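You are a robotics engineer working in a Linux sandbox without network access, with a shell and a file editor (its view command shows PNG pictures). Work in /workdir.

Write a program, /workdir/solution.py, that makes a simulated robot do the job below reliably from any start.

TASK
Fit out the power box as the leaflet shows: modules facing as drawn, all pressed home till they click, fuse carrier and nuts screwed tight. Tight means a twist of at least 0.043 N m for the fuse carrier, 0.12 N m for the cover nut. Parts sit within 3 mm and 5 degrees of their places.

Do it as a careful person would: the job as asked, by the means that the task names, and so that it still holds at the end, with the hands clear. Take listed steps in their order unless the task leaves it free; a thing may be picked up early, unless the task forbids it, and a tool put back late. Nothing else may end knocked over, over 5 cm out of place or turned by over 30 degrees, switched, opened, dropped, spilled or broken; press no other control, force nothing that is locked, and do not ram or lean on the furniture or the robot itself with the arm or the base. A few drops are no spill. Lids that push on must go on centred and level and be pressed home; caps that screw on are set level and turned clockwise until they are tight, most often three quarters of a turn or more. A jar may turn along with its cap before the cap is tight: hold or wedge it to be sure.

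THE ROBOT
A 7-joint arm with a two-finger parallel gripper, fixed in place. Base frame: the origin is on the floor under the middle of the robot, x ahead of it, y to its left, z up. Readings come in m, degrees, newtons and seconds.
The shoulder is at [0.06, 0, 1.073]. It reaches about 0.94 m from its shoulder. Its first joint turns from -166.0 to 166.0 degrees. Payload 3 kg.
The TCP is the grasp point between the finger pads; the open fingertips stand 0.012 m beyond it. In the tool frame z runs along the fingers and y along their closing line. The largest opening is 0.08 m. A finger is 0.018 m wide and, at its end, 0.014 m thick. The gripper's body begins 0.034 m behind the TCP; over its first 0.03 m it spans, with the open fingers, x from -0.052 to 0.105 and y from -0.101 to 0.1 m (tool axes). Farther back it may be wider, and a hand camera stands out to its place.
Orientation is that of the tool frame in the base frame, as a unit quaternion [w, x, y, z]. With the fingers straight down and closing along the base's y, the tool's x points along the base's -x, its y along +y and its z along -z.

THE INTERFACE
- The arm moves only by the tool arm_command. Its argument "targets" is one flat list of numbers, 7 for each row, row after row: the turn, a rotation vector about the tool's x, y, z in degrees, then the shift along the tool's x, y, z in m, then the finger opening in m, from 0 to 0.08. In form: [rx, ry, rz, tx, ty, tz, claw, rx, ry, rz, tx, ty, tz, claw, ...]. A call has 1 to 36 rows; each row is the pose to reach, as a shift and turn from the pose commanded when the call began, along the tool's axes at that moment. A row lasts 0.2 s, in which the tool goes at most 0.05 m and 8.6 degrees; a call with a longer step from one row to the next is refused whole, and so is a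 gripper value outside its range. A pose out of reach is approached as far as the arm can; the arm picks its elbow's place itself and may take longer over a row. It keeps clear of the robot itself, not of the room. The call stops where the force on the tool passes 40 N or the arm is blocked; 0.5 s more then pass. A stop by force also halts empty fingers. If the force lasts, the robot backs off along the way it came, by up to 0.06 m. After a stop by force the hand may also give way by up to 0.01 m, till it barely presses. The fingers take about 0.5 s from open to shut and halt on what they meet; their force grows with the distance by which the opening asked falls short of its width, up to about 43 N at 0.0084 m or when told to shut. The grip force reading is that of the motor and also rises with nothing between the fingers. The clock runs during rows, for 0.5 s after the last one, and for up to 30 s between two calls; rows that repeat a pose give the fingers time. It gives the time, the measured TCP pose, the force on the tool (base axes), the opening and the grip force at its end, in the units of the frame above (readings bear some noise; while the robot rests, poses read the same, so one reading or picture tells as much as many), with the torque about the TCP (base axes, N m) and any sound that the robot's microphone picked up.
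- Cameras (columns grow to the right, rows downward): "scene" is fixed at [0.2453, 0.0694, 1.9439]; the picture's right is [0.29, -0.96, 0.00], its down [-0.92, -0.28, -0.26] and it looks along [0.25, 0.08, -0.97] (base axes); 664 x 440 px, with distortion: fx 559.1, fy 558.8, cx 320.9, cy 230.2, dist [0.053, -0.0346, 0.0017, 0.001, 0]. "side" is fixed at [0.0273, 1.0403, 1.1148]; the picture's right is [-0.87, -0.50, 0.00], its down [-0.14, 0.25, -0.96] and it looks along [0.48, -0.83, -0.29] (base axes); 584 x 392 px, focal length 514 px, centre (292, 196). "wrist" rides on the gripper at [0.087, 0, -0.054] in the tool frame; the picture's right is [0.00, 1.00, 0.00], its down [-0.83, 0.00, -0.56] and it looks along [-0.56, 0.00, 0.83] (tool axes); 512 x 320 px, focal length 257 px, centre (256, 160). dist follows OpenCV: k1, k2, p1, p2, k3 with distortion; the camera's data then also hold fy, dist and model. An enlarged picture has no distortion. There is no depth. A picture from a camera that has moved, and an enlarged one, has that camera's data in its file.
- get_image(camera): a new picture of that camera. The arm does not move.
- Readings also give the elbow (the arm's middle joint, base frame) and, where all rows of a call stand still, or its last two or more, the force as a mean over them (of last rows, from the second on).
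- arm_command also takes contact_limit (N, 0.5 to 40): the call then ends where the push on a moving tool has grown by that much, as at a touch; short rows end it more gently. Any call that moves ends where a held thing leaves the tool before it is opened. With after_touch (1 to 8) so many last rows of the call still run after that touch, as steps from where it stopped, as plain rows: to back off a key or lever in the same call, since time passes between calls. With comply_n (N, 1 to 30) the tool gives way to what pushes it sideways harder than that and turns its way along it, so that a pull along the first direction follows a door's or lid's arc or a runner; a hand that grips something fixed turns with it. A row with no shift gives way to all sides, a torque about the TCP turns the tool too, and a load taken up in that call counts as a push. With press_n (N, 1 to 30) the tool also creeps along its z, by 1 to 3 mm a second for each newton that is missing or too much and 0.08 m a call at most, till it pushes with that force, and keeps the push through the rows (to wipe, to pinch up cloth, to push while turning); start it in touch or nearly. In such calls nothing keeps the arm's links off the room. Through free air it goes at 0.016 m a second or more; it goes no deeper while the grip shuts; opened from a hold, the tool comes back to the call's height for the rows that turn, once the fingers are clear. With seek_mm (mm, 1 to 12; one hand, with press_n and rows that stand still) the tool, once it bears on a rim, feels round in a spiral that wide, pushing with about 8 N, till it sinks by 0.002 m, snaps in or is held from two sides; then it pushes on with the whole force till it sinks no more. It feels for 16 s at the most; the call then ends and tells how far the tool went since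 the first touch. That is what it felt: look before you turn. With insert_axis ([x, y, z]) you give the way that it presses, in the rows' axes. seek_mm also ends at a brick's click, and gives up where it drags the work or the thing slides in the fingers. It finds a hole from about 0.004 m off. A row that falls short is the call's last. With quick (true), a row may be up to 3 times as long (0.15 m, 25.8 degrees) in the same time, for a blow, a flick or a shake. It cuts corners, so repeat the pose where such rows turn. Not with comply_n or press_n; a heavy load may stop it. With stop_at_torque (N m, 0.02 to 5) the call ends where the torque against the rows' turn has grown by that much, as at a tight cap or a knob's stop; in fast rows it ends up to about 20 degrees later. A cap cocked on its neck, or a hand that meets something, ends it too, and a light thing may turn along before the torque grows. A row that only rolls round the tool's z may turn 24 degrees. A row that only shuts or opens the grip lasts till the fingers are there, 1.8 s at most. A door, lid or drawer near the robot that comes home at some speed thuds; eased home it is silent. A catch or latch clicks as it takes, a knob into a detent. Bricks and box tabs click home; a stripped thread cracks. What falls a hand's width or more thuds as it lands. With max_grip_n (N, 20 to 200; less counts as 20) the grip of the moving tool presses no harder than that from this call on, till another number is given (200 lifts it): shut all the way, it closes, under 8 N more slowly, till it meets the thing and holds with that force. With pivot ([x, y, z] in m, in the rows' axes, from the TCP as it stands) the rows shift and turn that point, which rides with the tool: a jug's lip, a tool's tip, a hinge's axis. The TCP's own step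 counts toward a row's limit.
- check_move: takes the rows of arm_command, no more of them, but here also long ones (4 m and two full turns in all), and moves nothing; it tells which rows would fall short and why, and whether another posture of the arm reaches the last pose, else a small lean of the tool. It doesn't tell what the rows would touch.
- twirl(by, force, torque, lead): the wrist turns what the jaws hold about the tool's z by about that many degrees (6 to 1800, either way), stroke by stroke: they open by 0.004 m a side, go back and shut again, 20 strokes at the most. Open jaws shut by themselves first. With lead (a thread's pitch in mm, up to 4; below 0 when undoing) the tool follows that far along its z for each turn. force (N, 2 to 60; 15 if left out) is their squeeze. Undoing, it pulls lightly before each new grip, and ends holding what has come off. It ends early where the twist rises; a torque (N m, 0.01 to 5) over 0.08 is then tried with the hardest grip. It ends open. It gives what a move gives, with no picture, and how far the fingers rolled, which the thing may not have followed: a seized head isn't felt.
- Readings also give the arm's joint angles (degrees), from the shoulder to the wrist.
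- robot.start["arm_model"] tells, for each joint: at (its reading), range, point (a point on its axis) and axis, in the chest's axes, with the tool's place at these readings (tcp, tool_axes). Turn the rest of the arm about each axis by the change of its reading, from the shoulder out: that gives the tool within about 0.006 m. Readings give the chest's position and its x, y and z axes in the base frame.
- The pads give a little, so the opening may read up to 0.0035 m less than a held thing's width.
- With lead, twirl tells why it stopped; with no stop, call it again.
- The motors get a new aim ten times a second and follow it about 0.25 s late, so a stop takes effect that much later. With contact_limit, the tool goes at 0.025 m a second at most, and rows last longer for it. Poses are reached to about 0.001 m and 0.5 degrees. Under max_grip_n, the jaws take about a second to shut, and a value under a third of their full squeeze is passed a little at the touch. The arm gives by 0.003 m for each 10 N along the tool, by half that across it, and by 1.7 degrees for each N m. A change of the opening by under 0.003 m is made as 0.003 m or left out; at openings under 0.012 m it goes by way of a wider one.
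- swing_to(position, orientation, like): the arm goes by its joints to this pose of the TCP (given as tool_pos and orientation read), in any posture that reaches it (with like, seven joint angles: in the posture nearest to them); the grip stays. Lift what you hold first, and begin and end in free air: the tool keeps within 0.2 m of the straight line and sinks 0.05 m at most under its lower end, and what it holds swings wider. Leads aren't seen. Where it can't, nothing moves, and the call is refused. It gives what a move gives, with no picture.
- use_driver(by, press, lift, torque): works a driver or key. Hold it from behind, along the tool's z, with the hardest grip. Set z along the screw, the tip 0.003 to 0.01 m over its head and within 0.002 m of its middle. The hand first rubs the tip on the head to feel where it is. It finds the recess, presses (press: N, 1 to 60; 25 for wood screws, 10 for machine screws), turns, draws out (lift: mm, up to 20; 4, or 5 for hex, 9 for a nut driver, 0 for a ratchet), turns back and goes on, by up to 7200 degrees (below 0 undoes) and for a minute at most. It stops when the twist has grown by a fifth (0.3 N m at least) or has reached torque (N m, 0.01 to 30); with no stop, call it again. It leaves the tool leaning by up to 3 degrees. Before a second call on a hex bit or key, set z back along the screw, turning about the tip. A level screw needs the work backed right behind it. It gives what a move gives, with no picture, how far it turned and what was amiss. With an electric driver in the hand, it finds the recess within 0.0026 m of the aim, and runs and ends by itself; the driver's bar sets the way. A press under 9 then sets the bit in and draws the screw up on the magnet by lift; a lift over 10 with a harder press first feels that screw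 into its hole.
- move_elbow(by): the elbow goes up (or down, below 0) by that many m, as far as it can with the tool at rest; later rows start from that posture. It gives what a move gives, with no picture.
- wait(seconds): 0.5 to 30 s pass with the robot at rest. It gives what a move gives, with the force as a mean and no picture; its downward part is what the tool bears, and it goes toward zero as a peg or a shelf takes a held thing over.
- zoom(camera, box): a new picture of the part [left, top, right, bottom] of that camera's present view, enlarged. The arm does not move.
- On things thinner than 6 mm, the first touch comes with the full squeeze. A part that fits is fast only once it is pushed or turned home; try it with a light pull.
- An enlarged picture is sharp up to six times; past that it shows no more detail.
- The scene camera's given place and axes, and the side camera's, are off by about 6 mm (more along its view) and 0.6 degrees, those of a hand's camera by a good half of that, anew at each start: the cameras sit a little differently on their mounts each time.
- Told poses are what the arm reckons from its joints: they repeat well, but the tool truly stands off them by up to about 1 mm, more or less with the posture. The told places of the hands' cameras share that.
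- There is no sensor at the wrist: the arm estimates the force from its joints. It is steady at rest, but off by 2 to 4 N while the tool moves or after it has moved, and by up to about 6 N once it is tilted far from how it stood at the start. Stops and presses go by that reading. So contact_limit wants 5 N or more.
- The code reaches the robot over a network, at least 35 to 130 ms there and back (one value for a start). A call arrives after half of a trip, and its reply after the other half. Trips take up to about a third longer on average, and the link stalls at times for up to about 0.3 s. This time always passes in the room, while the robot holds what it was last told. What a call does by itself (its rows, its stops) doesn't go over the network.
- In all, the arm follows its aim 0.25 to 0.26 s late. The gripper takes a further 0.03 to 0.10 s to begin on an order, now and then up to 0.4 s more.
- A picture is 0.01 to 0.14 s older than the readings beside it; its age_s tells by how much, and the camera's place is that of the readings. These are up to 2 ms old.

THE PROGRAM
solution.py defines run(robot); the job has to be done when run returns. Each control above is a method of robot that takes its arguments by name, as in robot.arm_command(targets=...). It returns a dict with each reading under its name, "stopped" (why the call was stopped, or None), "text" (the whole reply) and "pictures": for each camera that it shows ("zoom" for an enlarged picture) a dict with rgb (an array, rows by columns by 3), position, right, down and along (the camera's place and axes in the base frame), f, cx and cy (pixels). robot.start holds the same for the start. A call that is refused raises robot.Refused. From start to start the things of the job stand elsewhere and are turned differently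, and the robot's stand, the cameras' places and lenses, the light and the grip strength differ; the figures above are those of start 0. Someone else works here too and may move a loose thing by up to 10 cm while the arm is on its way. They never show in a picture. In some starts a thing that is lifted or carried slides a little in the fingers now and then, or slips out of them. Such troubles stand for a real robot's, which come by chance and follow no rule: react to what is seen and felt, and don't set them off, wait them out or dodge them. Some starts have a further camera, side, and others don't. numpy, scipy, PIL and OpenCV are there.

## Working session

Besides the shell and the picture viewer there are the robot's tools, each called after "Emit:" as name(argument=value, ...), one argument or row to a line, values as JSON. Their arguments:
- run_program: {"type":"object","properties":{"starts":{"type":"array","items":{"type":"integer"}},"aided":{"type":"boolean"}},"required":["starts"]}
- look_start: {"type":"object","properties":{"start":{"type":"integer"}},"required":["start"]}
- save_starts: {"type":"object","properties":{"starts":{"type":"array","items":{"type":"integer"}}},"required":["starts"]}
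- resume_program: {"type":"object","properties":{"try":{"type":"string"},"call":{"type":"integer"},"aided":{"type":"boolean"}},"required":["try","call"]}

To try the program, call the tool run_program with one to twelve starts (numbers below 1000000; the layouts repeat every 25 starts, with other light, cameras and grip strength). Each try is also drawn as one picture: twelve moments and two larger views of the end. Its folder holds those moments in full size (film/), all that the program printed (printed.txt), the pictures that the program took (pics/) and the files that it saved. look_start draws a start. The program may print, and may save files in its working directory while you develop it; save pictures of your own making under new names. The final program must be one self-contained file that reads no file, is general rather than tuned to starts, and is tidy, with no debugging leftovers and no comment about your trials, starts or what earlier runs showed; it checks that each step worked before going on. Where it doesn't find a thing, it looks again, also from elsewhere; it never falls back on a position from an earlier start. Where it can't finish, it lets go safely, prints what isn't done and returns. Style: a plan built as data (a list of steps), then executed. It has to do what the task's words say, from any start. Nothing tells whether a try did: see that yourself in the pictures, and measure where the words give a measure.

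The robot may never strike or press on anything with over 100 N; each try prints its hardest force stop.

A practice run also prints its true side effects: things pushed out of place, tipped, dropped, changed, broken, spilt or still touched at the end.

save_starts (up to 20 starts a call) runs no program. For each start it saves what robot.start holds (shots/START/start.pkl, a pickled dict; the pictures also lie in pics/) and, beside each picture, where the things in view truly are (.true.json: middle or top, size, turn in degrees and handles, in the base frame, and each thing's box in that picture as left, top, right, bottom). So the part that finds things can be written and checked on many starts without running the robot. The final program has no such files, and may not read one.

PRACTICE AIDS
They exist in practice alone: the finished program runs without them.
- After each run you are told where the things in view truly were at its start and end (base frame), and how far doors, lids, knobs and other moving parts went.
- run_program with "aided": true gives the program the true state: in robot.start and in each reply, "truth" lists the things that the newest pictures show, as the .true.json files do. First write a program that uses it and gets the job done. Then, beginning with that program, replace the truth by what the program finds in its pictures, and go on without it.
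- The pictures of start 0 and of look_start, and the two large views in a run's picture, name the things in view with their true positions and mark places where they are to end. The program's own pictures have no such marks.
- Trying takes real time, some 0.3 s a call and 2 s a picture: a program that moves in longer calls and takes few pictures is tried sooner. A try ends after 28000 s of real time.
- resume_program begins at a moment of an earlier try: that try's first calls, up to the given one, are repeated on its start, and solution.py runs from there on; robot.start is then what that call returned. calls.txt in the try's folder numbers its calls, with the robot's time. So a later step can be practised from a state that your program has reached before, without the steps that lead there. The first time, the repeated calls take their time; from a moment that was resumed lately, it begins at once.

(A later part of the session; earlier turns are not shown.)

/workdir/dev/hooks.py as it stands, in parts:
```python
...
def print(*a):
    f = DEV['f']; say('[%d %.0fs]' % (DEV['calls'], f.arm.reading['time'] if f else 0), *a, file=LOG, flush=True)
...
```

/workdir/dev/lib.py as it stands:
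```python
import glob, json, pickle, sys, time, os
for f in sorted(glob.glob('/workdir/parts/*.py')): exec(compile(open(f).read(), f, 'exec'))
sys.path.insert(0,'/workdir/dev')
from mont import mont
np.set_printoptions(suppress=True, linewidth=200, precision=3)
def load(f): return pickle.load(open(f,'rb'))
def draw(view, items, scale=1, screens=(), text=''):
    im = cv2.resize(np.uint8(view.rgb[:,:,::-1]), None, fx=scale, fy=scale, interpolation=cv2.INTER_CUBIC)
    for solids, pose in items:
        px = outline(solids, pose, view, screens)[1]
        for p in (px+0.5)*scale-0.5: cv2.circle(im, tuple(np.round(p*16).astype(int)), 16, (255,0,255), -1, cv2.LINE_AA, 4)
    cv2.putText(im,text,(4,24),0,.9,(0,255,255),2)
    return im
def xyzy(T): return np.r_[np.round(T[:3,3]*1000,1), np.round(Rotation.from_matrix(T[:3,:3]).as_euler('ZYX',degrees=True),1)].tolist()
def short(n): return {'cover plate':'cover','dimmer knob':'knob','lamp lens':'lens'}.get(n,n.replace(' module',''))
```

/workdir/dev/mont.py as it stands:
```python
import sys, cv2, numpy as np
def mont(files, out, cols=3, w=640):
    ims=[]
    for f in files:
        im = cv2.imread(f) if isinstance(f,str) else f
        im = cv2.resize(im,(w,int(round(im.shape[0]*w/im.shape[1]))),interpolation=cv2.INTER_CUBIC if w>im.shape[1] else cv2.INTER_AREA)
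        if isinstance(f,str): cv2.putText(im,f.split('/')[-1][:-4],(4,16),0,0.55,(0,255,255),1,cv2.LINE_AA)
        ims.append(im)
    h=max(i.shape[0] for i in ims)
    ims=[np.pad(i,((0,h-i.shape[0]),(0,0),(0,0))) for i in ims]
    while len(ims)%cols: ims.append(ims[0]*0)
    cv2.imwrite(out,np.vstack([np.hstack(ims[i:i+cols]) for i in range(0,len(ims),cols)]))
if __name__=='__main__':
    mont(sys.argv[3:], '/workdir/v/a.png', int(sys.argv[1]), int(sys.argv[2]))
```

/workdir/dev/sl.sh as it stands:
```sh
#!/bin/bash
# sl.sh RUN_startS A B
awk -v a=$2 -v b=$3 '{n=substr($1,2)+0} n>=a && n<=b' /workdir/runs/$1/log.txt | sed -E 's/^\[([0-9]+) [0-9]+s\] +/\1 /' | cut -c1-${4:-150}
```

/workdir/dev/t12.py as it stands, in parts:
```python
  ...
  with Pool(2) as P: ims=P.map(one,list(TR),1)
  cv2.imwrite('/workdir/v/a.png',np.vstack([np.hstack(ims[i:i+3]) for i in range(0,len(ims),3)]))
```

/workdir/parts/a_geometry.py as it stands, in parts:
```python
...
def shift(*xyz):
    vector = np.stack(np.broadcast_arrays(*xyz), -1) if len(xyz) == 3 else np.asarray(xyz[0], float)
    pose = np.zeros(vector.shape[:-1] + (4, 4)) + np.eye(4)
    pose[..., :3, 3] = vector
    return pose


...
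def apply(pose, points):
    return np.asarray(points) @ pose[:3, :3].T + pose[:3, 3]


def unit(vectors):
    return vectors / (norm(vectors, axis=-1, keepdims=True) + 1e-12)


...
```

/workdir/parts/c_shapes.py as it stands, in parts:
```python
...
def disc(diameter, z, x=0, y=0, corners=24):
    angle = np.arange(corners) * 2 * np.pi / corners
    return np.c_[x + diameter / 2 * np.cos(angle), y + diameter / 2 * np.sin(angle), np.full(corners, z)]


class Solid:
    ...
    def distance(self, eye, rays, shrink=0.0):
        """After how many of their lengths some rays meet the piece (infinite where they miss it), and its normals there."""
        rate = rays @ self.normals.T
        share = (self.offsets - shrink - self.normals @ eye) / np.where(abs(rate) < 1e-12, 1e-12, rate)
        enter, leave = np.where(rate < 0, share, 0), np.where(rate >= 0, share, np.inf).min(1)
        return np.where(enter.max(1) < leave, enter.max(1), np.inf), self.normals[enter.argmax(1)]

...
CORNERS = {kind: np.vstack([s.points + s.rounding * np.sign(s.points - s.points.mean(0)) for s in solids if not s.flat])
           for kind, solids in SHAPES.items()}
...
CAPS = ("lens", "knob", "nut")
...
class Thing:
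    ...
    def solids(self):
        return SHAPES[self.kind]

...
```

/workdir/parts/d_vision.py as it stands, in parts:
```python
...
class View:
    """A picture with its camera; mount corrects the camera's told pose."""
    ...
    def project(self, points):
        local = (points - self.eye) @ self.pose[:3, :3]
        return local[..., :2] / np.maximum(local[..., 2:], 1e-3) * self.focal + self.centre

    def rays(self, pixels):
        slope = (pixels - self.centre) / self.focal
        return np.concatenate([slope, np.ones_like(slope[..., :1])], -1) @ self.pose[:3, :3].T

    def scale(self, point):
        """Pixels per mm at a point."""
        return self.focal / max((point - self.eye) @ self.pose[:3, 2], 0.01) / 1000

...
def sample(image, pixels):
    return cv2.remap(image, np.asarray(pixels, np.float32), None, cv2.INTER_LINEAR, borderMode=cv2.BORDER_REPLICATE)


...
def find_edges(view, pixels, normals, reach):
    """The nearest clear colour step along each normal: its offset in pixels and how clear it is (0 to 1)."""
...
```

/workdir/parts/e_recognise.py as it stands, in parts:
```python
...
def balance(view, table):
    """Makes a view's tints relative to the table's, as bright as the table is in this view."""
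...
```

Emit:
run_program(
  starts=[18,19,20,21,22,9],
)

```text
start 18: the program ran to its end; ended at 780 s after 342 calls; force stops 0; side effects: none; picture: runs/028_start18/film.png
truly, at the start (base frame, m): cover plate middle [0.735, 0.249, 0.753], turned -131.0 degrees; socket module middle [0.387, 0.68, 0.756], turned 111.0 degrees; switch module middle [0.116, 0.533, 0.75], turned 135.0 degrees; socket module middle [0.431, 0.259, 0.756], turned -34.0 degrees; switch module middle [0.343, 0.391, 0.75], turned 23.0 degrees; dimmer module middle [0.197, 0.546, 0.76], turned 155.0 degrees; fuse module middle [0.409, 0.491, 0.752], turned 110.0 degrees; blank module middle [0.149, 0.688, 0.75], turned 105.0 degrees; main switch module middle [0.229, 0.71, 0.75], turned -114.0 degrees; lamp module middle [0.185, 0.794, 0.751], turned 94.0 degrees; charger module middle [0.091, 0.614, 0.75], turned -101.0 degrees; charger module middle [0.515, 0.582, 0.75], turned -17.0 degrees; data module middle [0.348, 0.607, 0.75], turned 85.0 degrees; data module middle [0.316, 0.783, 0.75], turned -87.0 degrees; dimmer knob middle [0.502, 0.153, 0.776], turned -124.0 degrees; lamp lens middle [0.539, 0.127, 0.774], turned -124.0 degrees
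truly, at the end (base frame, m): cover plate middle [0.735, 0.249, 0.753], turned -131.0 degrees; socket module middle [0.387, 0.68, 0.756], turned 111.0 degrees; switch module middle [0.116, 0.533, 0.75], turned 135.0 degrees; socket module middle [0.431, 0.259, 0.756], turned -34.0 degrees; switch module middle [0.343, 0.391, 0.75], turned 23.0 degrees; dimmer module middle [0.197, 0.546, 0.76], turned 155.0 degrees; fuse module middle [0.411, 0.491, 0.752], turned 114.0 degrees; blank module middle [0.149, 0.688, 0.75], turned 105.0 degrees; main switch module middle [0.229, 0.71, 0.75], turned -114.0 degrees; lamp module middle [0.185, 0.794, 0.751], turned 94.0 degrees; charger module middle [0.091, 0.614, 0.75], turned -101.0 degrees; charger module middle [0.515, 0.582, 0.75], turned -17.0 degrees; data module middle [0.348, 0.607, 0.75], turned 85.0 degrees; data module middle [0.316, 0.783, 0.75], turned -87.0 degrees; dimmer knob middle [0.259, 0.437, 0.748], turned 52.0 degrees; lamp lens middle [0.296, 0.508, 0.746], turned 96.0 degrees

start 19: the program ran to its end; ended at 1059 s after 489 calls; force stops 0; side effects: none; picture: runs/028_start19/film.png
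truly, at the start (base frame, m): cover plate middle [0.62, -0.305, 0.753], turned 179.0 degrees; socket module middle [0.597, 0.461, 0.756], turned 101.0 degrees; switch module middle [0.486, 0.375, 0.75], turned 83.0 degrees; socket module middle [0.354, 0.322, 0.756], turned -48.0 degrees; switch module middle [0.534, 0.16, 0.75], turned 33.0 degrees; dimmer module middle [0.458, 0.216, 0.76], turned -66.0 degrees; fuse module middle [0.689, 0.347, 0.751], turned 9.0 degrees; blank module middle [0.373, -0.092, 0.75], turned -80.0 degrees; main switch module middle [0.414, 0.48, 0.75], turned -177.0 degrees; lamp module middle [0.348, 0.112, 0.751], turned 22.0 degrees; charger module middle [0.345, 0.468, 0.75], turned -136.0 degrees; charger module middle [0.342, -0.028, 0.75], turned -118.0 degrees; data module middle [0.586, 0.258, 0.75], turned -37.0 degrees; data module middle [0.605, 0.108, 0.75], turned -173.0 degrees; dimmer knob middle [0.367, -0.169, 0.776], turned 174.0 degrees; lamp lens middle [0.362, -0.213, 0.774], turned 174.0 degrees
truly, at the end (base frame, m): cover plate middle [0.62, -0.305, 0.753], turned 179.0 degrees; socket module middle [0.597, 0.461, 0.756], turned 101.0 degrees; switch module middle [0.486, 0.375, 0.75], turned 83.0 degrees; socket module middle [0.354, 0.322, 0.756], turned -48.0 degrees; switch module middle [0.534, 0.16, 0.75], turned 33.0 degrees; dimmer module middle [0.458, 0.216, 0.76], turned -66.0 degrees; fuse module middle [0.689, 0.347, 0.751], turned 9.0 degrees; blank module middle [0.373, -0.092, 0.75], turned -80.0 degrees; main switch module middle [0.414, 0.48, 0.75], turned -177.0 degrees; lamp module middle [0.348, 0.112, 0.751], turned 22.0 degrees; charger module middle [0.345, 0.468, 0.75],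 turned -136.0 degrees; charger module middle [0.342, -0.028, 0.75], turned -118.0 degrees; data module middle [0.586, 0.258, 0.75], turned -37.0 degrees; data module middle [0.605, 0.108, 0.75], turned -173.0 degrees; dimmer knob middle [0.342, -0.448, 0.748], turned -80.0 degrees; lamp lens middle [0.442, -0.225, 0.746], turned 12.0 degrees

start 20: the program ran to its end; ended at 1161 s after 509 calls; force stops 0; side effects: none; picture: runs/028_start20/film.png
truly, at the start (base frame, m): cover plate middle [0.737, 0.253, 0.753], turned -76.0 degrees; socket module middle [0.375, 0.601, 0.756], turned -108.0 degrees; switch module middle [0.253, 0.834, 0.75], turned 134.0 degrees; socket module middle [0.109, 0.76, 0.756], turned 131.0 degrees; switch module middle [0.18, 0.631, 0.75], turned 0.0 degrees; dimmer module middle [-0.021, 0.771, 0.76], turned -150.0 degrees; fuse module middle [-0.065, 0.707, 0.751], turned 143.0 degrees; blank module middle [0.033, 0.44, 0.75], turned 136.0 degrees; main switch module middle [0.227, 0.304, 0.75], turned -112.0 degrees; lamp module middle [0.249, 0.586, 0.751], turned -20.0 degrees; charger module middle [0.136, 0.567, 0.75], turned -30.0 degrees; charger module middle [0.219, 0.717, 0.75], turned 50.0 degrees; data module middle [0.173, 0.493, 0.75], turned -61.0 degrees; data module middle [0.024, 0.588, 0.75], turned -2.0 degrees; dimmer knob middle [0.4, 0.166, 0.776], turned -135.0 degrees; lamp lens middle [0.432, 0.134, 0.774], turned -135.0 degrees
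truly, at the end (base frame, m): cover plate middle [0.737, 0.253, 0.753], turned -76.0 degrees; socket module middle [0.375, 0.601, 0.756], turned -108.0 degrees; switch module middle [0.253, 0.834, 0.75], turned 134.0 degrees; socket module middle [0.109, 0.76, 0.756], turned 131.0 degrees; switch module middle [0.18, 0.631, 0.75], turned 0.0 degrees; dimmer module middle [-0.021, 0.771, 0.76], turned -150.0 degrees; fuse module middle [-0.065, 0.707, 0.751], turned 143.0 degrees; blank module middle [0.033, 0.44, 0.75], turned 136.0 degrees; main switch module middle [0.227, 0.304, 0.75], turned -112.0 degrees; lamp module middle [0.249, 0.586, 0.751], turned -20.0 degrees; charger module middle [0.136, 0.567, 0.75], turned -30.0 degrees; charger module middle [0.219, 0.717, 0.75], turned 50.0 degrees; data module middle [0.173, 0.493, 0.75], turned -61.0 degrees; data module middle [0.024, 0.588, 0.75], turned -2.0 degrees; dimmer knob middle [0.544, 0.33, 0.748], turned -78.0 degrees; lamp lens middle [0.524, 0.242, 0.746], turned -122.0 degrees

start 21: the program ran to its end; ended at 1389 s after 673 calls; force stops 0; side effects: none; picture: runs/028_start21/film.png
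truly, at the start (base frame, m): cover plate middle [0.761, 0.273, 0.753], turned 17.0 degrees; socket module middle [0.241, 0.699, 0.756], turned -55.0 degrees; switch module middle [0.239, 0.816, 0.75], turned -177.0 degrees; socket module middle [0.108, 0.83, 0.756], turned -105.0 degrees; switch module middle [0.323, 0.245, 0.75], turned -159.0 degrees; dimmer module middle [0.062, 0.648, 0.76], turned 46.0 degrees; fuse module middle [0.142, 0.561, 0.751], turned 154.0 degrees; blank module middle [0.04, 0.744, 0.75], turned 31.0 degrees; main switch module middle [0.338, 0.775, 0.75], turned 102.0 degrees; lamp module middle [0.154, 0.436, 0.751], turned 100.0 degrees; charger module middle [0.02, 0.583, 0.75], turned 49.0 degrees; charger module middle [0.38, 0.635, 0.75], turned -133.0 degrees; data module middle [0.216, 0.354, 0.75], turned 150.0 degrees; data module middle [0.116, 0.689, 0.75], turned 73.0 degrees; dimmer knob middle [0.442, 0.214, 0.776], turned -140.0 degrees; lamp lens middle [0.47, 0.18, 0.774], turned -140.0 degrees
truly, at the end (base frame, m): cover plate middle [0.761, 0.273, 0.753], turned 17.0 degrees; socket module middle [0.241, 0.699, 0.756], turned -55.0 degrees; switch module middle [0.239, 0.816, 0.75], turned -177.0 degrees; socket module middle [0.108, 0.83, 0.756], turned -105.0 degrees; switch module middle [0.323, 0.245, 0.75], turned -159.0 degrees; dimmer module middle [0.062, 0.648, 0.76], turned 46.0 degrees; fuse module middle [0.142, 0.561, 0.751], turned 154.0 degrees; blank module middle [0.04, 0.744, 0.75], turned 31.0 degrees; main switch module middle [0.338, 0.775, 0.75], turned 102.0 degrees; lamp module middle [0.154, 0.436, 0.751], turned 100.0 degrees; charger module middle [0.02, 0.583, 0.75], turned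 49.0 degrees; charger module middle [0.38, 0.635, 0.75], turned -133.0 degrees; data module middle [0.216, 0.354, 0.75], turned 150.0 degrees; data module middle [0.116, 0.689, 0.75], turned 73.0 degrees; dimmer knob middle [0.648, 0.012, 0.748], turned -77.0 degrees; lamp lens middle [0.539, 0.258, 0.746], turned 148.0 degrees

start 22: the program ran to its end; ended at 737 s after 362 calls; force stops 0; side effects: none; picture: runs/028_start22/film.png
truly, at the start (base frame, m): cover plate middle [0.09, -0.69, 0.753], turned 64.0 degrees; socket module middle [0.599, -0.085, 0.756], turned -60.0 degrees; switch module middle [0.659, -0.023, 0.75], turned -173.0 degrees; socket module middle [0.471, -0.259, 0.756], turned -175.0 degrees; switch module middle [0.389, -0.073, 0.75], turned 4.0 degrees; dimmer module middle [0.668, -0.213, 0.76], turned -91.0 degrees; fuse module middle [0.368, -0.196, 0.751], turned -52.0 degrees; blank module middle [0.157, -0.291, 0.75], turned -179.0 degrees; main switch module middle [0.614, 0.025, 0.75], turned -63.0 degrees; lamp module middle [0.2, -0.178, 0.751], turned -151.0 degrees; charger module middle [0.511, -0.011, 0.75], turned -27.0 degrees; charger module middle [0.445, 0.03, 0.75], turned 74.0 degrees; data module middle [0.546, -0.204, 0.75], turned 14.0 degrees; data module middle [0.526, -0.317, 0.75], turned 179.0 degrees; dimmer knob middle [0.017, -0.438, 0.776], turned 125.0 degrees; lamp lens middle [-0.02, -0.464, 0.774], turned 125.0 degrees
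truly, at the end (base frame, m): cover plate middle [0.09, -0.69, 0.753], turned 64.0 degrees; socket module middle [0.599, -0.085, 0.756], turned -60.0 degrees; switch module middle [0.659, -0.023, 0.75], turned -173.0 degrees; socket module middle [0.472, -0.269, 0.756], turned 159.0 degrees; switch module middle [0.389, -0.073, 0.75], turned 4.0 degrees; dimmer module middle [0.668, -0.213, 0.76], turned -91.0 degrees; fuse module middle [0.368, -0.196, 0.751], turned -52.0 degrees; blank module middle [0.157, -0.291, 0.75], turned -179.0 degrees; main switch module middle [0.614, 0.025, 0.75], turned -63.0 degrees; lamp module middle [0.2, -0.178, 0.751], turned -151.0 degrees; charger module middle [0.511, -0.011, 0.75], turned -27.0 degrees; charger module middle [0.445, 0.03, 0.75], turned 74.0 degrees; data module middle [0.546, -0.204, 0.75], turned 14.0 degrees; data module middle [0.526, -0.317, 0.75], turned 179.0 degrees; dimmer knob middle [-0.041, -0.597, 0.748], turned 11.0 degrees; lamp lens middle [0.119, -0.473, 0.746], turned 62.0 degrees

start 9: the program ran to its end; ended at 1288 s after 673 calls; force stops 0; side effects: none; picture: runs/028_start9/film.png
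truly, at the start (base frame, m): cover plate middle [0.706, 0.244, 0.753], turned -39.0 degrees; socket module middle [0.211, 0.785, 0.756], turned -64.0 degrees; switch module middle [0.317, 0.439, 0.75], turned 115.0 degrees; socket module middle [0.085, 0.512, 0.756], turned -107.0 degrees; switch module middle [0.314, 0.301, 0.75], turned 41.0 degrees; dimmer module middle [0.26, 0.844, 0.76], turned -164.0 degrees; fuse module middle [0.3, 0.507, 0.751], turned -74.0 degrees; blank module middle [0.307, 0.603, 0.75], turned 157.0 degrees; main switch module middle [0.422, 0.654, 0.75], turned -14.0 degrees; lamp module middle [0.2, 0.513, 0.751], turned 161.0 degrees; charger module middle [0.16, 0.674, 0.75], turned -64.0 degrees; charger module middle [0.012, 0.726, 0.75], turned 148.0 degrees; data module middle [0.301, 0.704, 0.75], turned 36.0 degrees; data module middle [0.606, 0.51, 0.75], turned 72.0 degrees; dimmer knob middle [0.553, 0.193, 0.776], turned -135.0 degrees; lamp lens middle [0.584, 0.161, 0.774], turned -135.0 degrees
truly, at the end (base frame, m): cover plate middle [0.706, 0.244, 0.753], turned -39.0 degrees; socket module middle [0.211, 0.785, 0.756], turned -64.0 degrees; switch module middle [0.317, 0.439, 0.75], turned 115.0 degrees; socket module middle [0.085, 0.512, 0.756], turned -107.0 degrees; switch module middle [0.314, 0.301, 0.75], turned 41.0 degrees; dimmer module middle [0.26, 0.844, 0.76], turned -164.0 degrees; fuse module middle [0.3, 0.507, 0.751], turned -74.0 degrees; blank module middle [0.307, 0.603, 0.75], turned 157.0 degrees; main switch module middle [0.422, 0.654, 0.75], turned -14.0 degrees; lamp module middle [0.2, 0.513, 0.751], turned 161.0 degrees; charger module middle [0.16, 0.674, 0.75], turned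 -64.0 degrees; charger module middle [0.012, 0.726, 0.75], turned 148.0 degrees; data module middle [0.301, 0.704, 0.75], turned 36.0 degrees; data module middle [0.606, 0.51, 0.75], turned 72.0 degrees; dimmer knob middle [0.497, 0.257, 0.748], turned -2.0 degrees; lamp lens middle [0.454, 0.243, 0.746], turned -142.0 degrees
```

```bash
cd /workdir; cat > dev/cs.py <<'EOF'
import sys,re,glob
for d in sorted(glob.glob('/workdir/runs/%s_*'%sys.argv[1])):
    out=[]; L=open(d+'/log.txt').read().split('\n'); h=None
    for l in L:
        m=re.match(r'\[(\d+) \d+s\] +(.*)',l)
        if not m: continue
        n,t=m.groups()
        if t.startswith('STEP'): out.append('\n  '+t[5:]+':')
        elif t.startswith('hollow'): h=t.split()[-1]
        elif t.startswith('saw') and h: out.append('h'+h); h=None
        elif t.startswith('picked'): out.append('P%s'%t.split('pitch ')[1].split()[0])
        elif t.startswith('set down'): out.append('s')
        elif t.startswith('HELD'): out.append('HELD@'+n)
        elif t.startswith('DROP'): out.append('|')
        elif t.startswith('SURVEY'): out.append('SURV@'+n)
        elif 'try' in t: out.append('<%s %s>'%(n,t.split(': ',1)[1][:40]))
    print(d[-10:],' '.join(out))
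EOF
python dev/cs.py 028
```

```text
28_start18 SURV@41 
  lens: h-0.08 P-0 HELD@50 | P15 s P-25 s h-0.11 P-0 HELD@94 | P-25 s h-0.07 P-0 HELD@126 s 
  knob: h0.00 P-0 HELD@140 | SURV@176 h0.00 P-0 HELD@185 | SURV@224 h-0.11 P-0 HELD@233 s 
  nut: h-0.35 P-0 HELD@247 | <264 the hand was stopped: stopped in row 5: > SURV@302 P-0 s P-25 s h-0.69 P-0 HELD@337 s
28_start19 SURV@46 
  lens: h-0.08 P-0 HELD@56 | P15 s P-35 s h-0.04 P-0 HELD@103 | P25 s P-35 s h-0.06 P-0 HELD@145 s 
  knob: h0.01 P-0 HELD@159 | SURV@206 P15 s P45 s h1.65 P-25 s P-25 s h-0.05 P-0 HELD@273 | SURV@311 h0.93 P15 s h0.76 P45 s P-25 s h-0.05 P-0 HELD@363 s 
  nut: h-0.64 P-0 HELD@377 | h0.40 P-25 s P-15 s h-0.25 P-0 HELD@422 | SURV@475 h-0.30 P-0 HELD@484 s
28_start20 SURV@42 
  lens: h-0.11 P-0 HELD@52 | P30 s P45 s P-15 s h-0.06 P-0 HELD@108 | P-25 s P-25 s h-0.09 P-0 HELD@153 s 
  knob: h0.01 P-0 HELD@167 | SURV@200 h0.59 P-25 s P25 s P-25 s h-0.13 P-0 HELD@253 | SURV@296 h0.63 P35 s P25 s h-0.07 P-0 HELD@335 s 
  nut: h-0.41 P-0 HELD@349 | P-25 s h1.12 <422 the nut could not be brought into the ha> SURV@477 h1.02 <485 the hand was stopped: stopped in row 5: > SURV@509
28_start21 SURV@40 
  lens: h-0.01 P-0 HELD@50 | P-35 s h-0.01 P-0 HELD@81 | h0.30 P-0 HELD@99 s 
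  knob: h-0.03 P-0 HELD@113 | SURV@163 SURV@216 P25 s P45 s h-0.05 P-0 HELD@251 | SURV@303 h0.64 P45 s SURV@361 SURV@408 SURV@463 P45 s h0.93 P-25 s P-15 s h-0.02 SURV@552 SURV@599 h-0.00 P-0 HELD@608 s 
  nut: h-0.57 P-0 HELD@622 | P45 s h-0.52 P-0 HELD@651 | h0.22 P-0 HELD@668 s
28_start22 SURV@40 
  lens: h-0.06 P-0 HELD@50 | h-0.07 P-0 HELD@66 | P30 s P45 s h0.63 P-25 s P-15 s h-0.07 P-0 HELD@138 s 
  knob: h-0.11 P-0 HELD@152 | SURV@186 h-0.01 P-0 HELD@196 | h1.27 P15 s h0.93 P-25 s P-15 s h-0.02 P-0 HELD@251 s 
  nut: h-0.33 P-0 HELD@265 | P-15 s P-15 s h-0.64 P-0 HELD@309 | SURV@348 h-0.68 P-0 HELD@357 s
028_start9 SURV@40 
  lens: h-0.08 P-0 HELD@49 | h1.14 P-0 s h0.97 P-0 s h0.16 P-0 HELD@92 | P30 s P45 s h-0.07 P-0 HELD@139 s 
  knob: h-0.08 P-0 HELD@153 | SURV@201 SURV@239 h0.82 P-15 s h0.77 P15 s h0.51 P15 s h0.49 P15 s h0.52 P15 s h0.53 P15 s h0.49 P15 s h0.53 P15 s h0.53 P15 s h0.51 <360 the knob could not be brought into the h> SURV@403 h1.46 P15 s h0.52 P15 s h0.51 P15 s h0.52 P15 s h0.52 P15 s h0.52 P15 s h0.53 P15 s h0.51 P15 s h0.50 P15 s h0.50 <525 the knob could not be brought into the h> SURV@565 
  nut: h0.03 P-0 HELD@574 | h-0.57 P-0 HELD@592 | P-15 s P-25 s h-0.33 <634 the hand was stopped: stopped in row 5: > SURV@673
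```

```bash
cd /workdir && grep -E "hollowness (lens 0.(16|30)|nut 0.(22|03|40))" runs/028_*/log.txt | cut -c1-70; dev/sl.sh 028_start9 262 300 120 | grep -E "saw|picked|set down"; dev/sl.sh 028_start20 385 402 120 | grep -E "saw|picked|set down"; for s in 18 21; do grep -E "saw knob|SURVEY|DROP knob" runs/028_start$s/log.txt | awk '{n=substr($1,2)+0} n>113 && n<420' | cut -c1-75 | sed -E 's/ +[0-9]+s\] +/ /' | head -14; done
```

```text
runs/028_start19/log.txt:[385 862s]     hollowness nut 0.40
runs/028_start21/log.txt:[92 189s]     hollowness lens 0.30
runs/028_start21/log.txt:[661 1368s]     hollowness nut 0.22
runs/028_start9/log.txt:[85 149s]     hollowness lens 0.16
runs/028_start9/log.txt:[567 1072s]     hollowness nut 0.03
265 set down [175.0, -100.0, -29.2, 45.4, -0.0, 179.9] pitch 15
267 saw knob 712 [174.1, -96.3, -29.2, 45.1, -0.0, 179.9] 
269 saw knob 526 [174.2, -96.7, -29.2, 45.1, -0.0, 179.9] 
273 picked knob width 22.8 of 23.4 pitch 15 cost 0.8
278 set down [175.0, -100.0, -29.2, 45.4, -0.0, 179.9] pitch 15
280 saw knob 728 [175.2, -99.3, -29.2, 44.9, -0.0, 179.9] 
282 saw knob 485 [174.7, -99.4, -29.2, 44.9, -0.0, 179.9] 
286 picked knob width 22.6 of 23.4 pitch 15 cost 0.8
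291 set down [175.0, -100.0, -29.2, 45.4, -0.0, 179.9] pitch 15
293 saw knob 717 [175.1, -99.5, -29.2, 45.4, -0.0, 179.9] 
295 saw knob 484 [175.4, -99.7, -29.2, 45.4, -0.0, 179.9] 
299 picked knob width 22.8 of 23.4 pitch 15 cost 0.8
386 saw nut 1689 [499.2, -72.6, -30.2, 45.2, 0.0, -179.9] 
389 saw nut 1433 [497.4, -73.0, -30.2, 45.2, 0.0, -179.9] 
392 saw nut 1679 [499.4, -72.6, -30.2, 45.2, 0.0, -179.9] 
395 saw nut 1427 [497.3, -73.0, -30.2, 45.2, 0.0, -179.9] 
398 saw nut 1698 [499.6, -72.2, -30.2, 45.2, 0.0, -179.9] 
401 saw nut 1423 [497.5, -73.3, -30.2, 45.2, 0.0, -179.9] 
[133 saw knob 805 [147.0, -180.0, -16.9, 44.9, 0.1, -0.0] 
[135 saw knob 730 [146.8, -180.0, -16.9, 44.9, 0.1, -0.0] 
[143 DROP knob [-224.9, -149.9, 29.4]
[146 saw knob -5 [-201.5, 372.1, -33.9, -82.9, 89.9, -82.3] REJECT
[167 saw knob -173 [138.7, -0.6, -45.1, 45.0, 0.1, -0.1] REJECTED
[168 saw knob 904 [-258.7, -140.9, -44.5, 44.8, 0.1, -0.1] 
[176 SURVEY () missing []
[178 saw knob 518 [-259.4, -140.1, -44.5, 45.0, 0.1, -0.1] 
[180 saw knob 351 [-259.4, -140.8, -44.5, 45.0, 0.1, -0.1] 
[188 DROP knob [-224.9, -149.9, 23.2]
[192 saw knob 43 [-338.6, -125.2, -32.8, -115.2, 89.9, -138.7] REJ
[210 saw knob 840 [-167.4, -77.6, -44.7, 44.8, 0.1, -0.0] 
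[211 saw knob 319 [127.6, -1.7, -33.4, -121.2, 89.9, -118.5] REJEC
[221 saw knob -46 [-201.2, 365.2, -33.9, -79.1, 89.9, -77.6] REJEC
[117 DROP knob [25.2, -150.0, 5.2]
[133 saw knob 481 [19.8, -157.7, -33.3, 179.2, 89.8, 153.4] 
[155 saw knob 0 [-20.0, -45.6, -8.7, 179.3, 86.0, -179.6] REJECTED
[155 saw knob 0 [-43.5, 34.5, -8.1, 179.3, 83.4, -179.8] REJECTED
[155 saw knob 0 [41.4, -45.5, -6.4, -172.6, 89.9, 5.8] REJECTED
[155 saw knob 0 [42.1, 34.2, -8.0, -173.4, 89.8, 8.9] REJECTED
[155 saw knob 0 [42.1, 33.9, -8.0, -173.3, 89.8, 9.2] REJECTED
[155 saw knob 0 [89.4, -33.8, -8.2, 0.3, 82.2, 179.9] REJECTED
[163 SURVEY () missing []
[165 saw knob 461 [18.7, -159.5, -33.3, -176.9, 89.8, 155.5] 
[167 saw knob 144 [17.9, -159.0, -33.3, -176.8, 89.8, 155.6] REJEC
[188 saw knob 229 [134.5, 3.7, -33.8, 178.7, 89.8, -94.0] REJECTED
[202 saw knob 412 [32.4, -153.7, -33.4, 168.1, 89.9, -37.5] 
[207 saw knob 0 [-40.0, 31.4, 6.9, 179.7, 83.4, -179.8] REJECTED
```

```bash
cd /workdir && cat > dev/cr.py <<'EOF'
import sys,pickle,cv2,numpy as np
ims=[]
for a in sys.argv[1:]:
    run,calls=a.split(':')
    for c in calls.split(','):
        d=pickle.load(open('/workdir/runs/%s/p%04d.pkl'%(run,int(c)),'rb')); im=d['rgb'][:,:,::-1]; h,w=im.shape[:2]
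        im=cv2.resize(im[h//2-90:h//2+90,w//2-90:w//2+90],(180,180)); cv2.putText(im,run[9:]+':'+c,(2,14),0,.5,(0,255,255),1); ims.append(im)
n=min(8,len(ims)); ims+=[0*ims[0]]*(-len(ims)%n)
cv2.imwrite('/workdir/v/a.png',np.vstack([np.hstack(ims[i:i+n]) for i in range(0,len(ims),n)]))
EOF
python dev/cr.py 028_start21:92,661,165,167,43 028_start9:85,567,58,280,282 028_start19:385,370 028_start18:178,180,240 028_start20:386
cat > /tmp/t.py <<'EOF'
exec(open('/workdir/dev/lib.py').read())
import re
rows={k:[] for k in CAPS}
for run in sorted(glob.glob('/workdir/runs/028_*')):
    for m in re.finditer(r'\[(\d+) \d+s\] +saw (knob) (-?\d+) (\[.*\]) $',open(run+'/log.txt').read(),re.M):
        c=int(m.group(1)); p=eval(m.group(4))
        if p[2]>-10 or not os.path.exists(run+'/p%04d.pkl'%c) or len(rows['knob'])>400: continue
        d=load(run+'/p%04d.pkl'%c); v=balance(View(d,d['mount']),d['tint'])
        pose=shift(np.array(p[:3])/1000); pose[:3,:3]=Rotation.from_euler('ZYX',p[3:],degrees=True).as_matrix(); t=Thing('knob',d['box']@pose)
        px=v.project(t.corners); lo,hi=np.clip(px.min(0),0,[511,319]).astype(int),np.clip(px.max(0),0,[511,319]).astype(int)
        r,cc=np.mgrid[lo[1]:hi[1]:2,lo[0]:hi[0]:2].reshape(2,-1); rays=v.rays(np.c_[cc,r])@t.pose[:3,:3]
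        dist,n=t.solids[0].distance(apply(inv(t.pose),v.eye),rays,0.001); ok=np.isfinite(dist); upw=n@t.pose[2,:3]
        for a,b in((.8,1.1),(.3,.8),(-1,.3)):
            s=ok&(upw>a)&(upw<b)
            if s.sum()>20: rows['knob'].append([a,int(run.split('start')[1]),*np.median(v.tints[r[s],cc[s]],0)])
R=np.array(rows['knob'])
for a in (.8,.3,-1):
    x=R[R[:,0]==a][:,2:]+[0,.1,0]; print(a,len(x),np.percentile(x,[10,50,90],axis=0).T.tolist().__repr__()[:0],np.round(np.percentile(x,[10,50,90],axis=0).T,2).tolist())
EOF
python /tmp/t.py
```

```text
0.8 139  [[-0.04, 0.05, 0.19], [-0.02, -0.01, -0.01], [-0.02, -0.01, 0.01]]
0.3 30  [[-0.14, -0.07, 0.01], [-0.01, -0.01, -0.0], [-0.05, -0.02, 0.0]]
-1 109  [[-0.5, -0.11, 0.04], [-0.02, 0.0, 0.03], [-0.04, -0.01, 0.01]]Traceback (most recent call last):
  File "/workdir/dev/cr.py", line 6, in <module>
    d=pickle.load(open('/workdir/runs/%s/p%04d.pkl'%(run,int(c)),'rb')); im=d['rgb'][:,:,::-1]; h,w=im.shape[:2]
                  ~~~~^^^^^^^^^^^^^^^^^^^^^^^^^^^^^^^^^^^^^^^^^^^^^^^^
FileNotFoundError: [Errno 2] No such file or directory: '/workdir/runs/028_start9/p0058.pkl'
```

View /workdir/v/a.png

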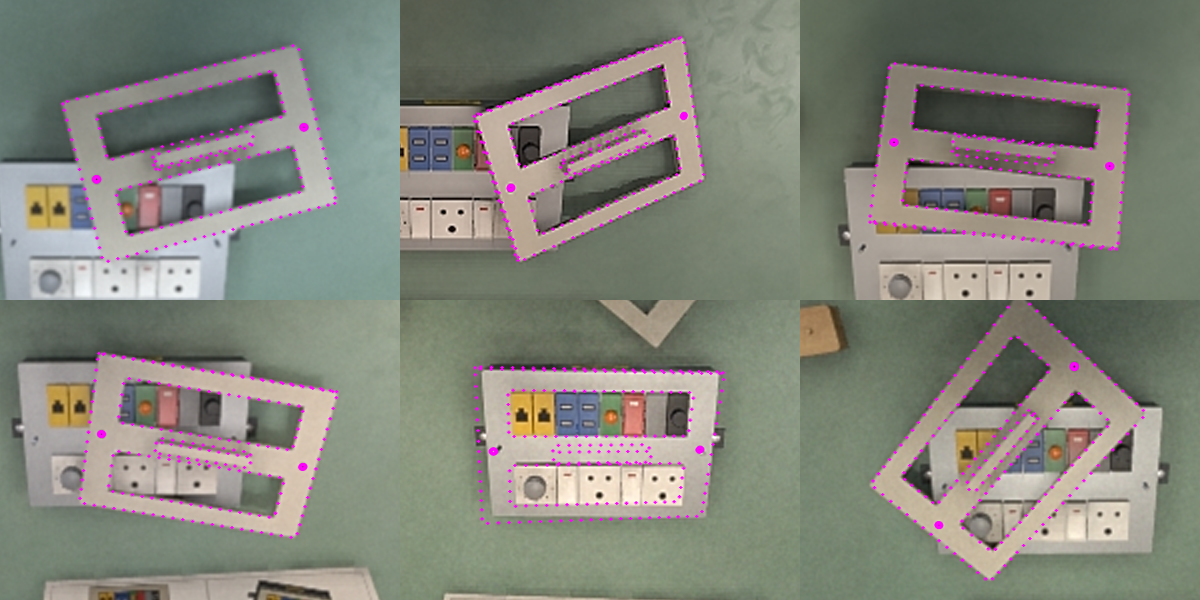

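```bash
cd /workdir && python dev/cr.py 028_start21:92,661,165,167,43 028_start9:85,567,280,282 028_start19:385,370 028_start18:178,180 028_start20:386 && echo ok
```

```text
ok
```

View /workdir/v/a.png

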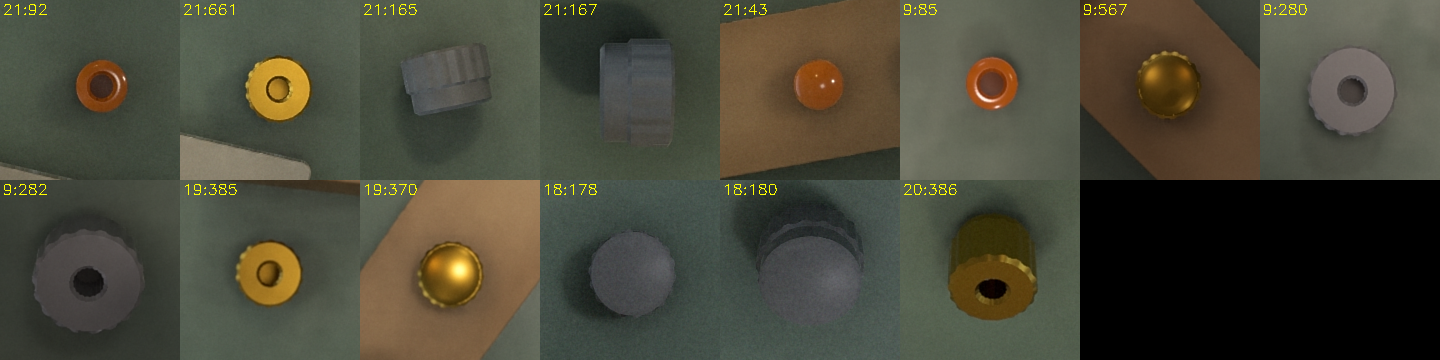

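```bash
cd /workdir && cat > /tmp/t.py <<'EOF'
exec(open('/workdir/dev/lib.py').read())
import re
rows=[]
for run in sorted(glob.glob('/workdir/runs/028_*')):
    for m in re.finditer(r'\[(\d+) \d+s\] +hollowness (\w+) (\S+)\n.*saw \w+ \S+ (\[.*\])',open(run+'/log.txt').read()):
        c=int(m.group(1)); kind=m.group(2); p=eval(m.group(4)); h=float(m.group(3))
        d=load(run+'/p%04d.pkl'%c); v=balance(View(d,d['mount']),d['tint'])
        pose=shift(np.array(p[:3])/1000); pose[:3,:3]=Rotation.from_euler('ZYX',p[3:],degrees=True).as_matrix(); t=Thing(kind,d['box']@pose)
        w,_,H=np.ptp(CORNERS[kind],axis=0)*1000; z=H*(t.tilt<90)
        ring=lambda dia: v.project(apply(t.pose,disc(dia,z)/1000))
        br=lambda dia: sample(v.tints,ring(dia)[None])[0,:,0]
        px=ring(6.5); n=unit(px-px.mean(0)); off,clear=find_edges(v,px,n,1.0*v.scale(t.middle))
        rows.append((kind,h>.1,np.median(br(w*.75))-np.median(br(5.2)),np.median(clear),np.percentile(clear,25)))
for k in CAPS:
    for o in (False,True):
        x=np.array([r[2:] for r in rows if r[0]==k and r[1]==o]); print(k,o,len(x),x.min(0),x.max(0))
EOF
python /tmp/t.py
```

```text
lens False 16 [-0.061  0.1    0.025] [0.003 0.353 0.259]
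lens True 5 [0.193 0.871 0.857] [1.116 0.948 0.934]
knob False 17 [-0.108  0.02   0.011] [0.013 0.117 0.074]
knob True 29 [0.507 0.887 0.824] [1.419 0.983 0.978]
nut False 14 [-0.566  0.     0.   ] [0.032 0.752 0.315]
nut True 4 [0.477 0.961 0.951] [0.975 0.99  0.988]
```

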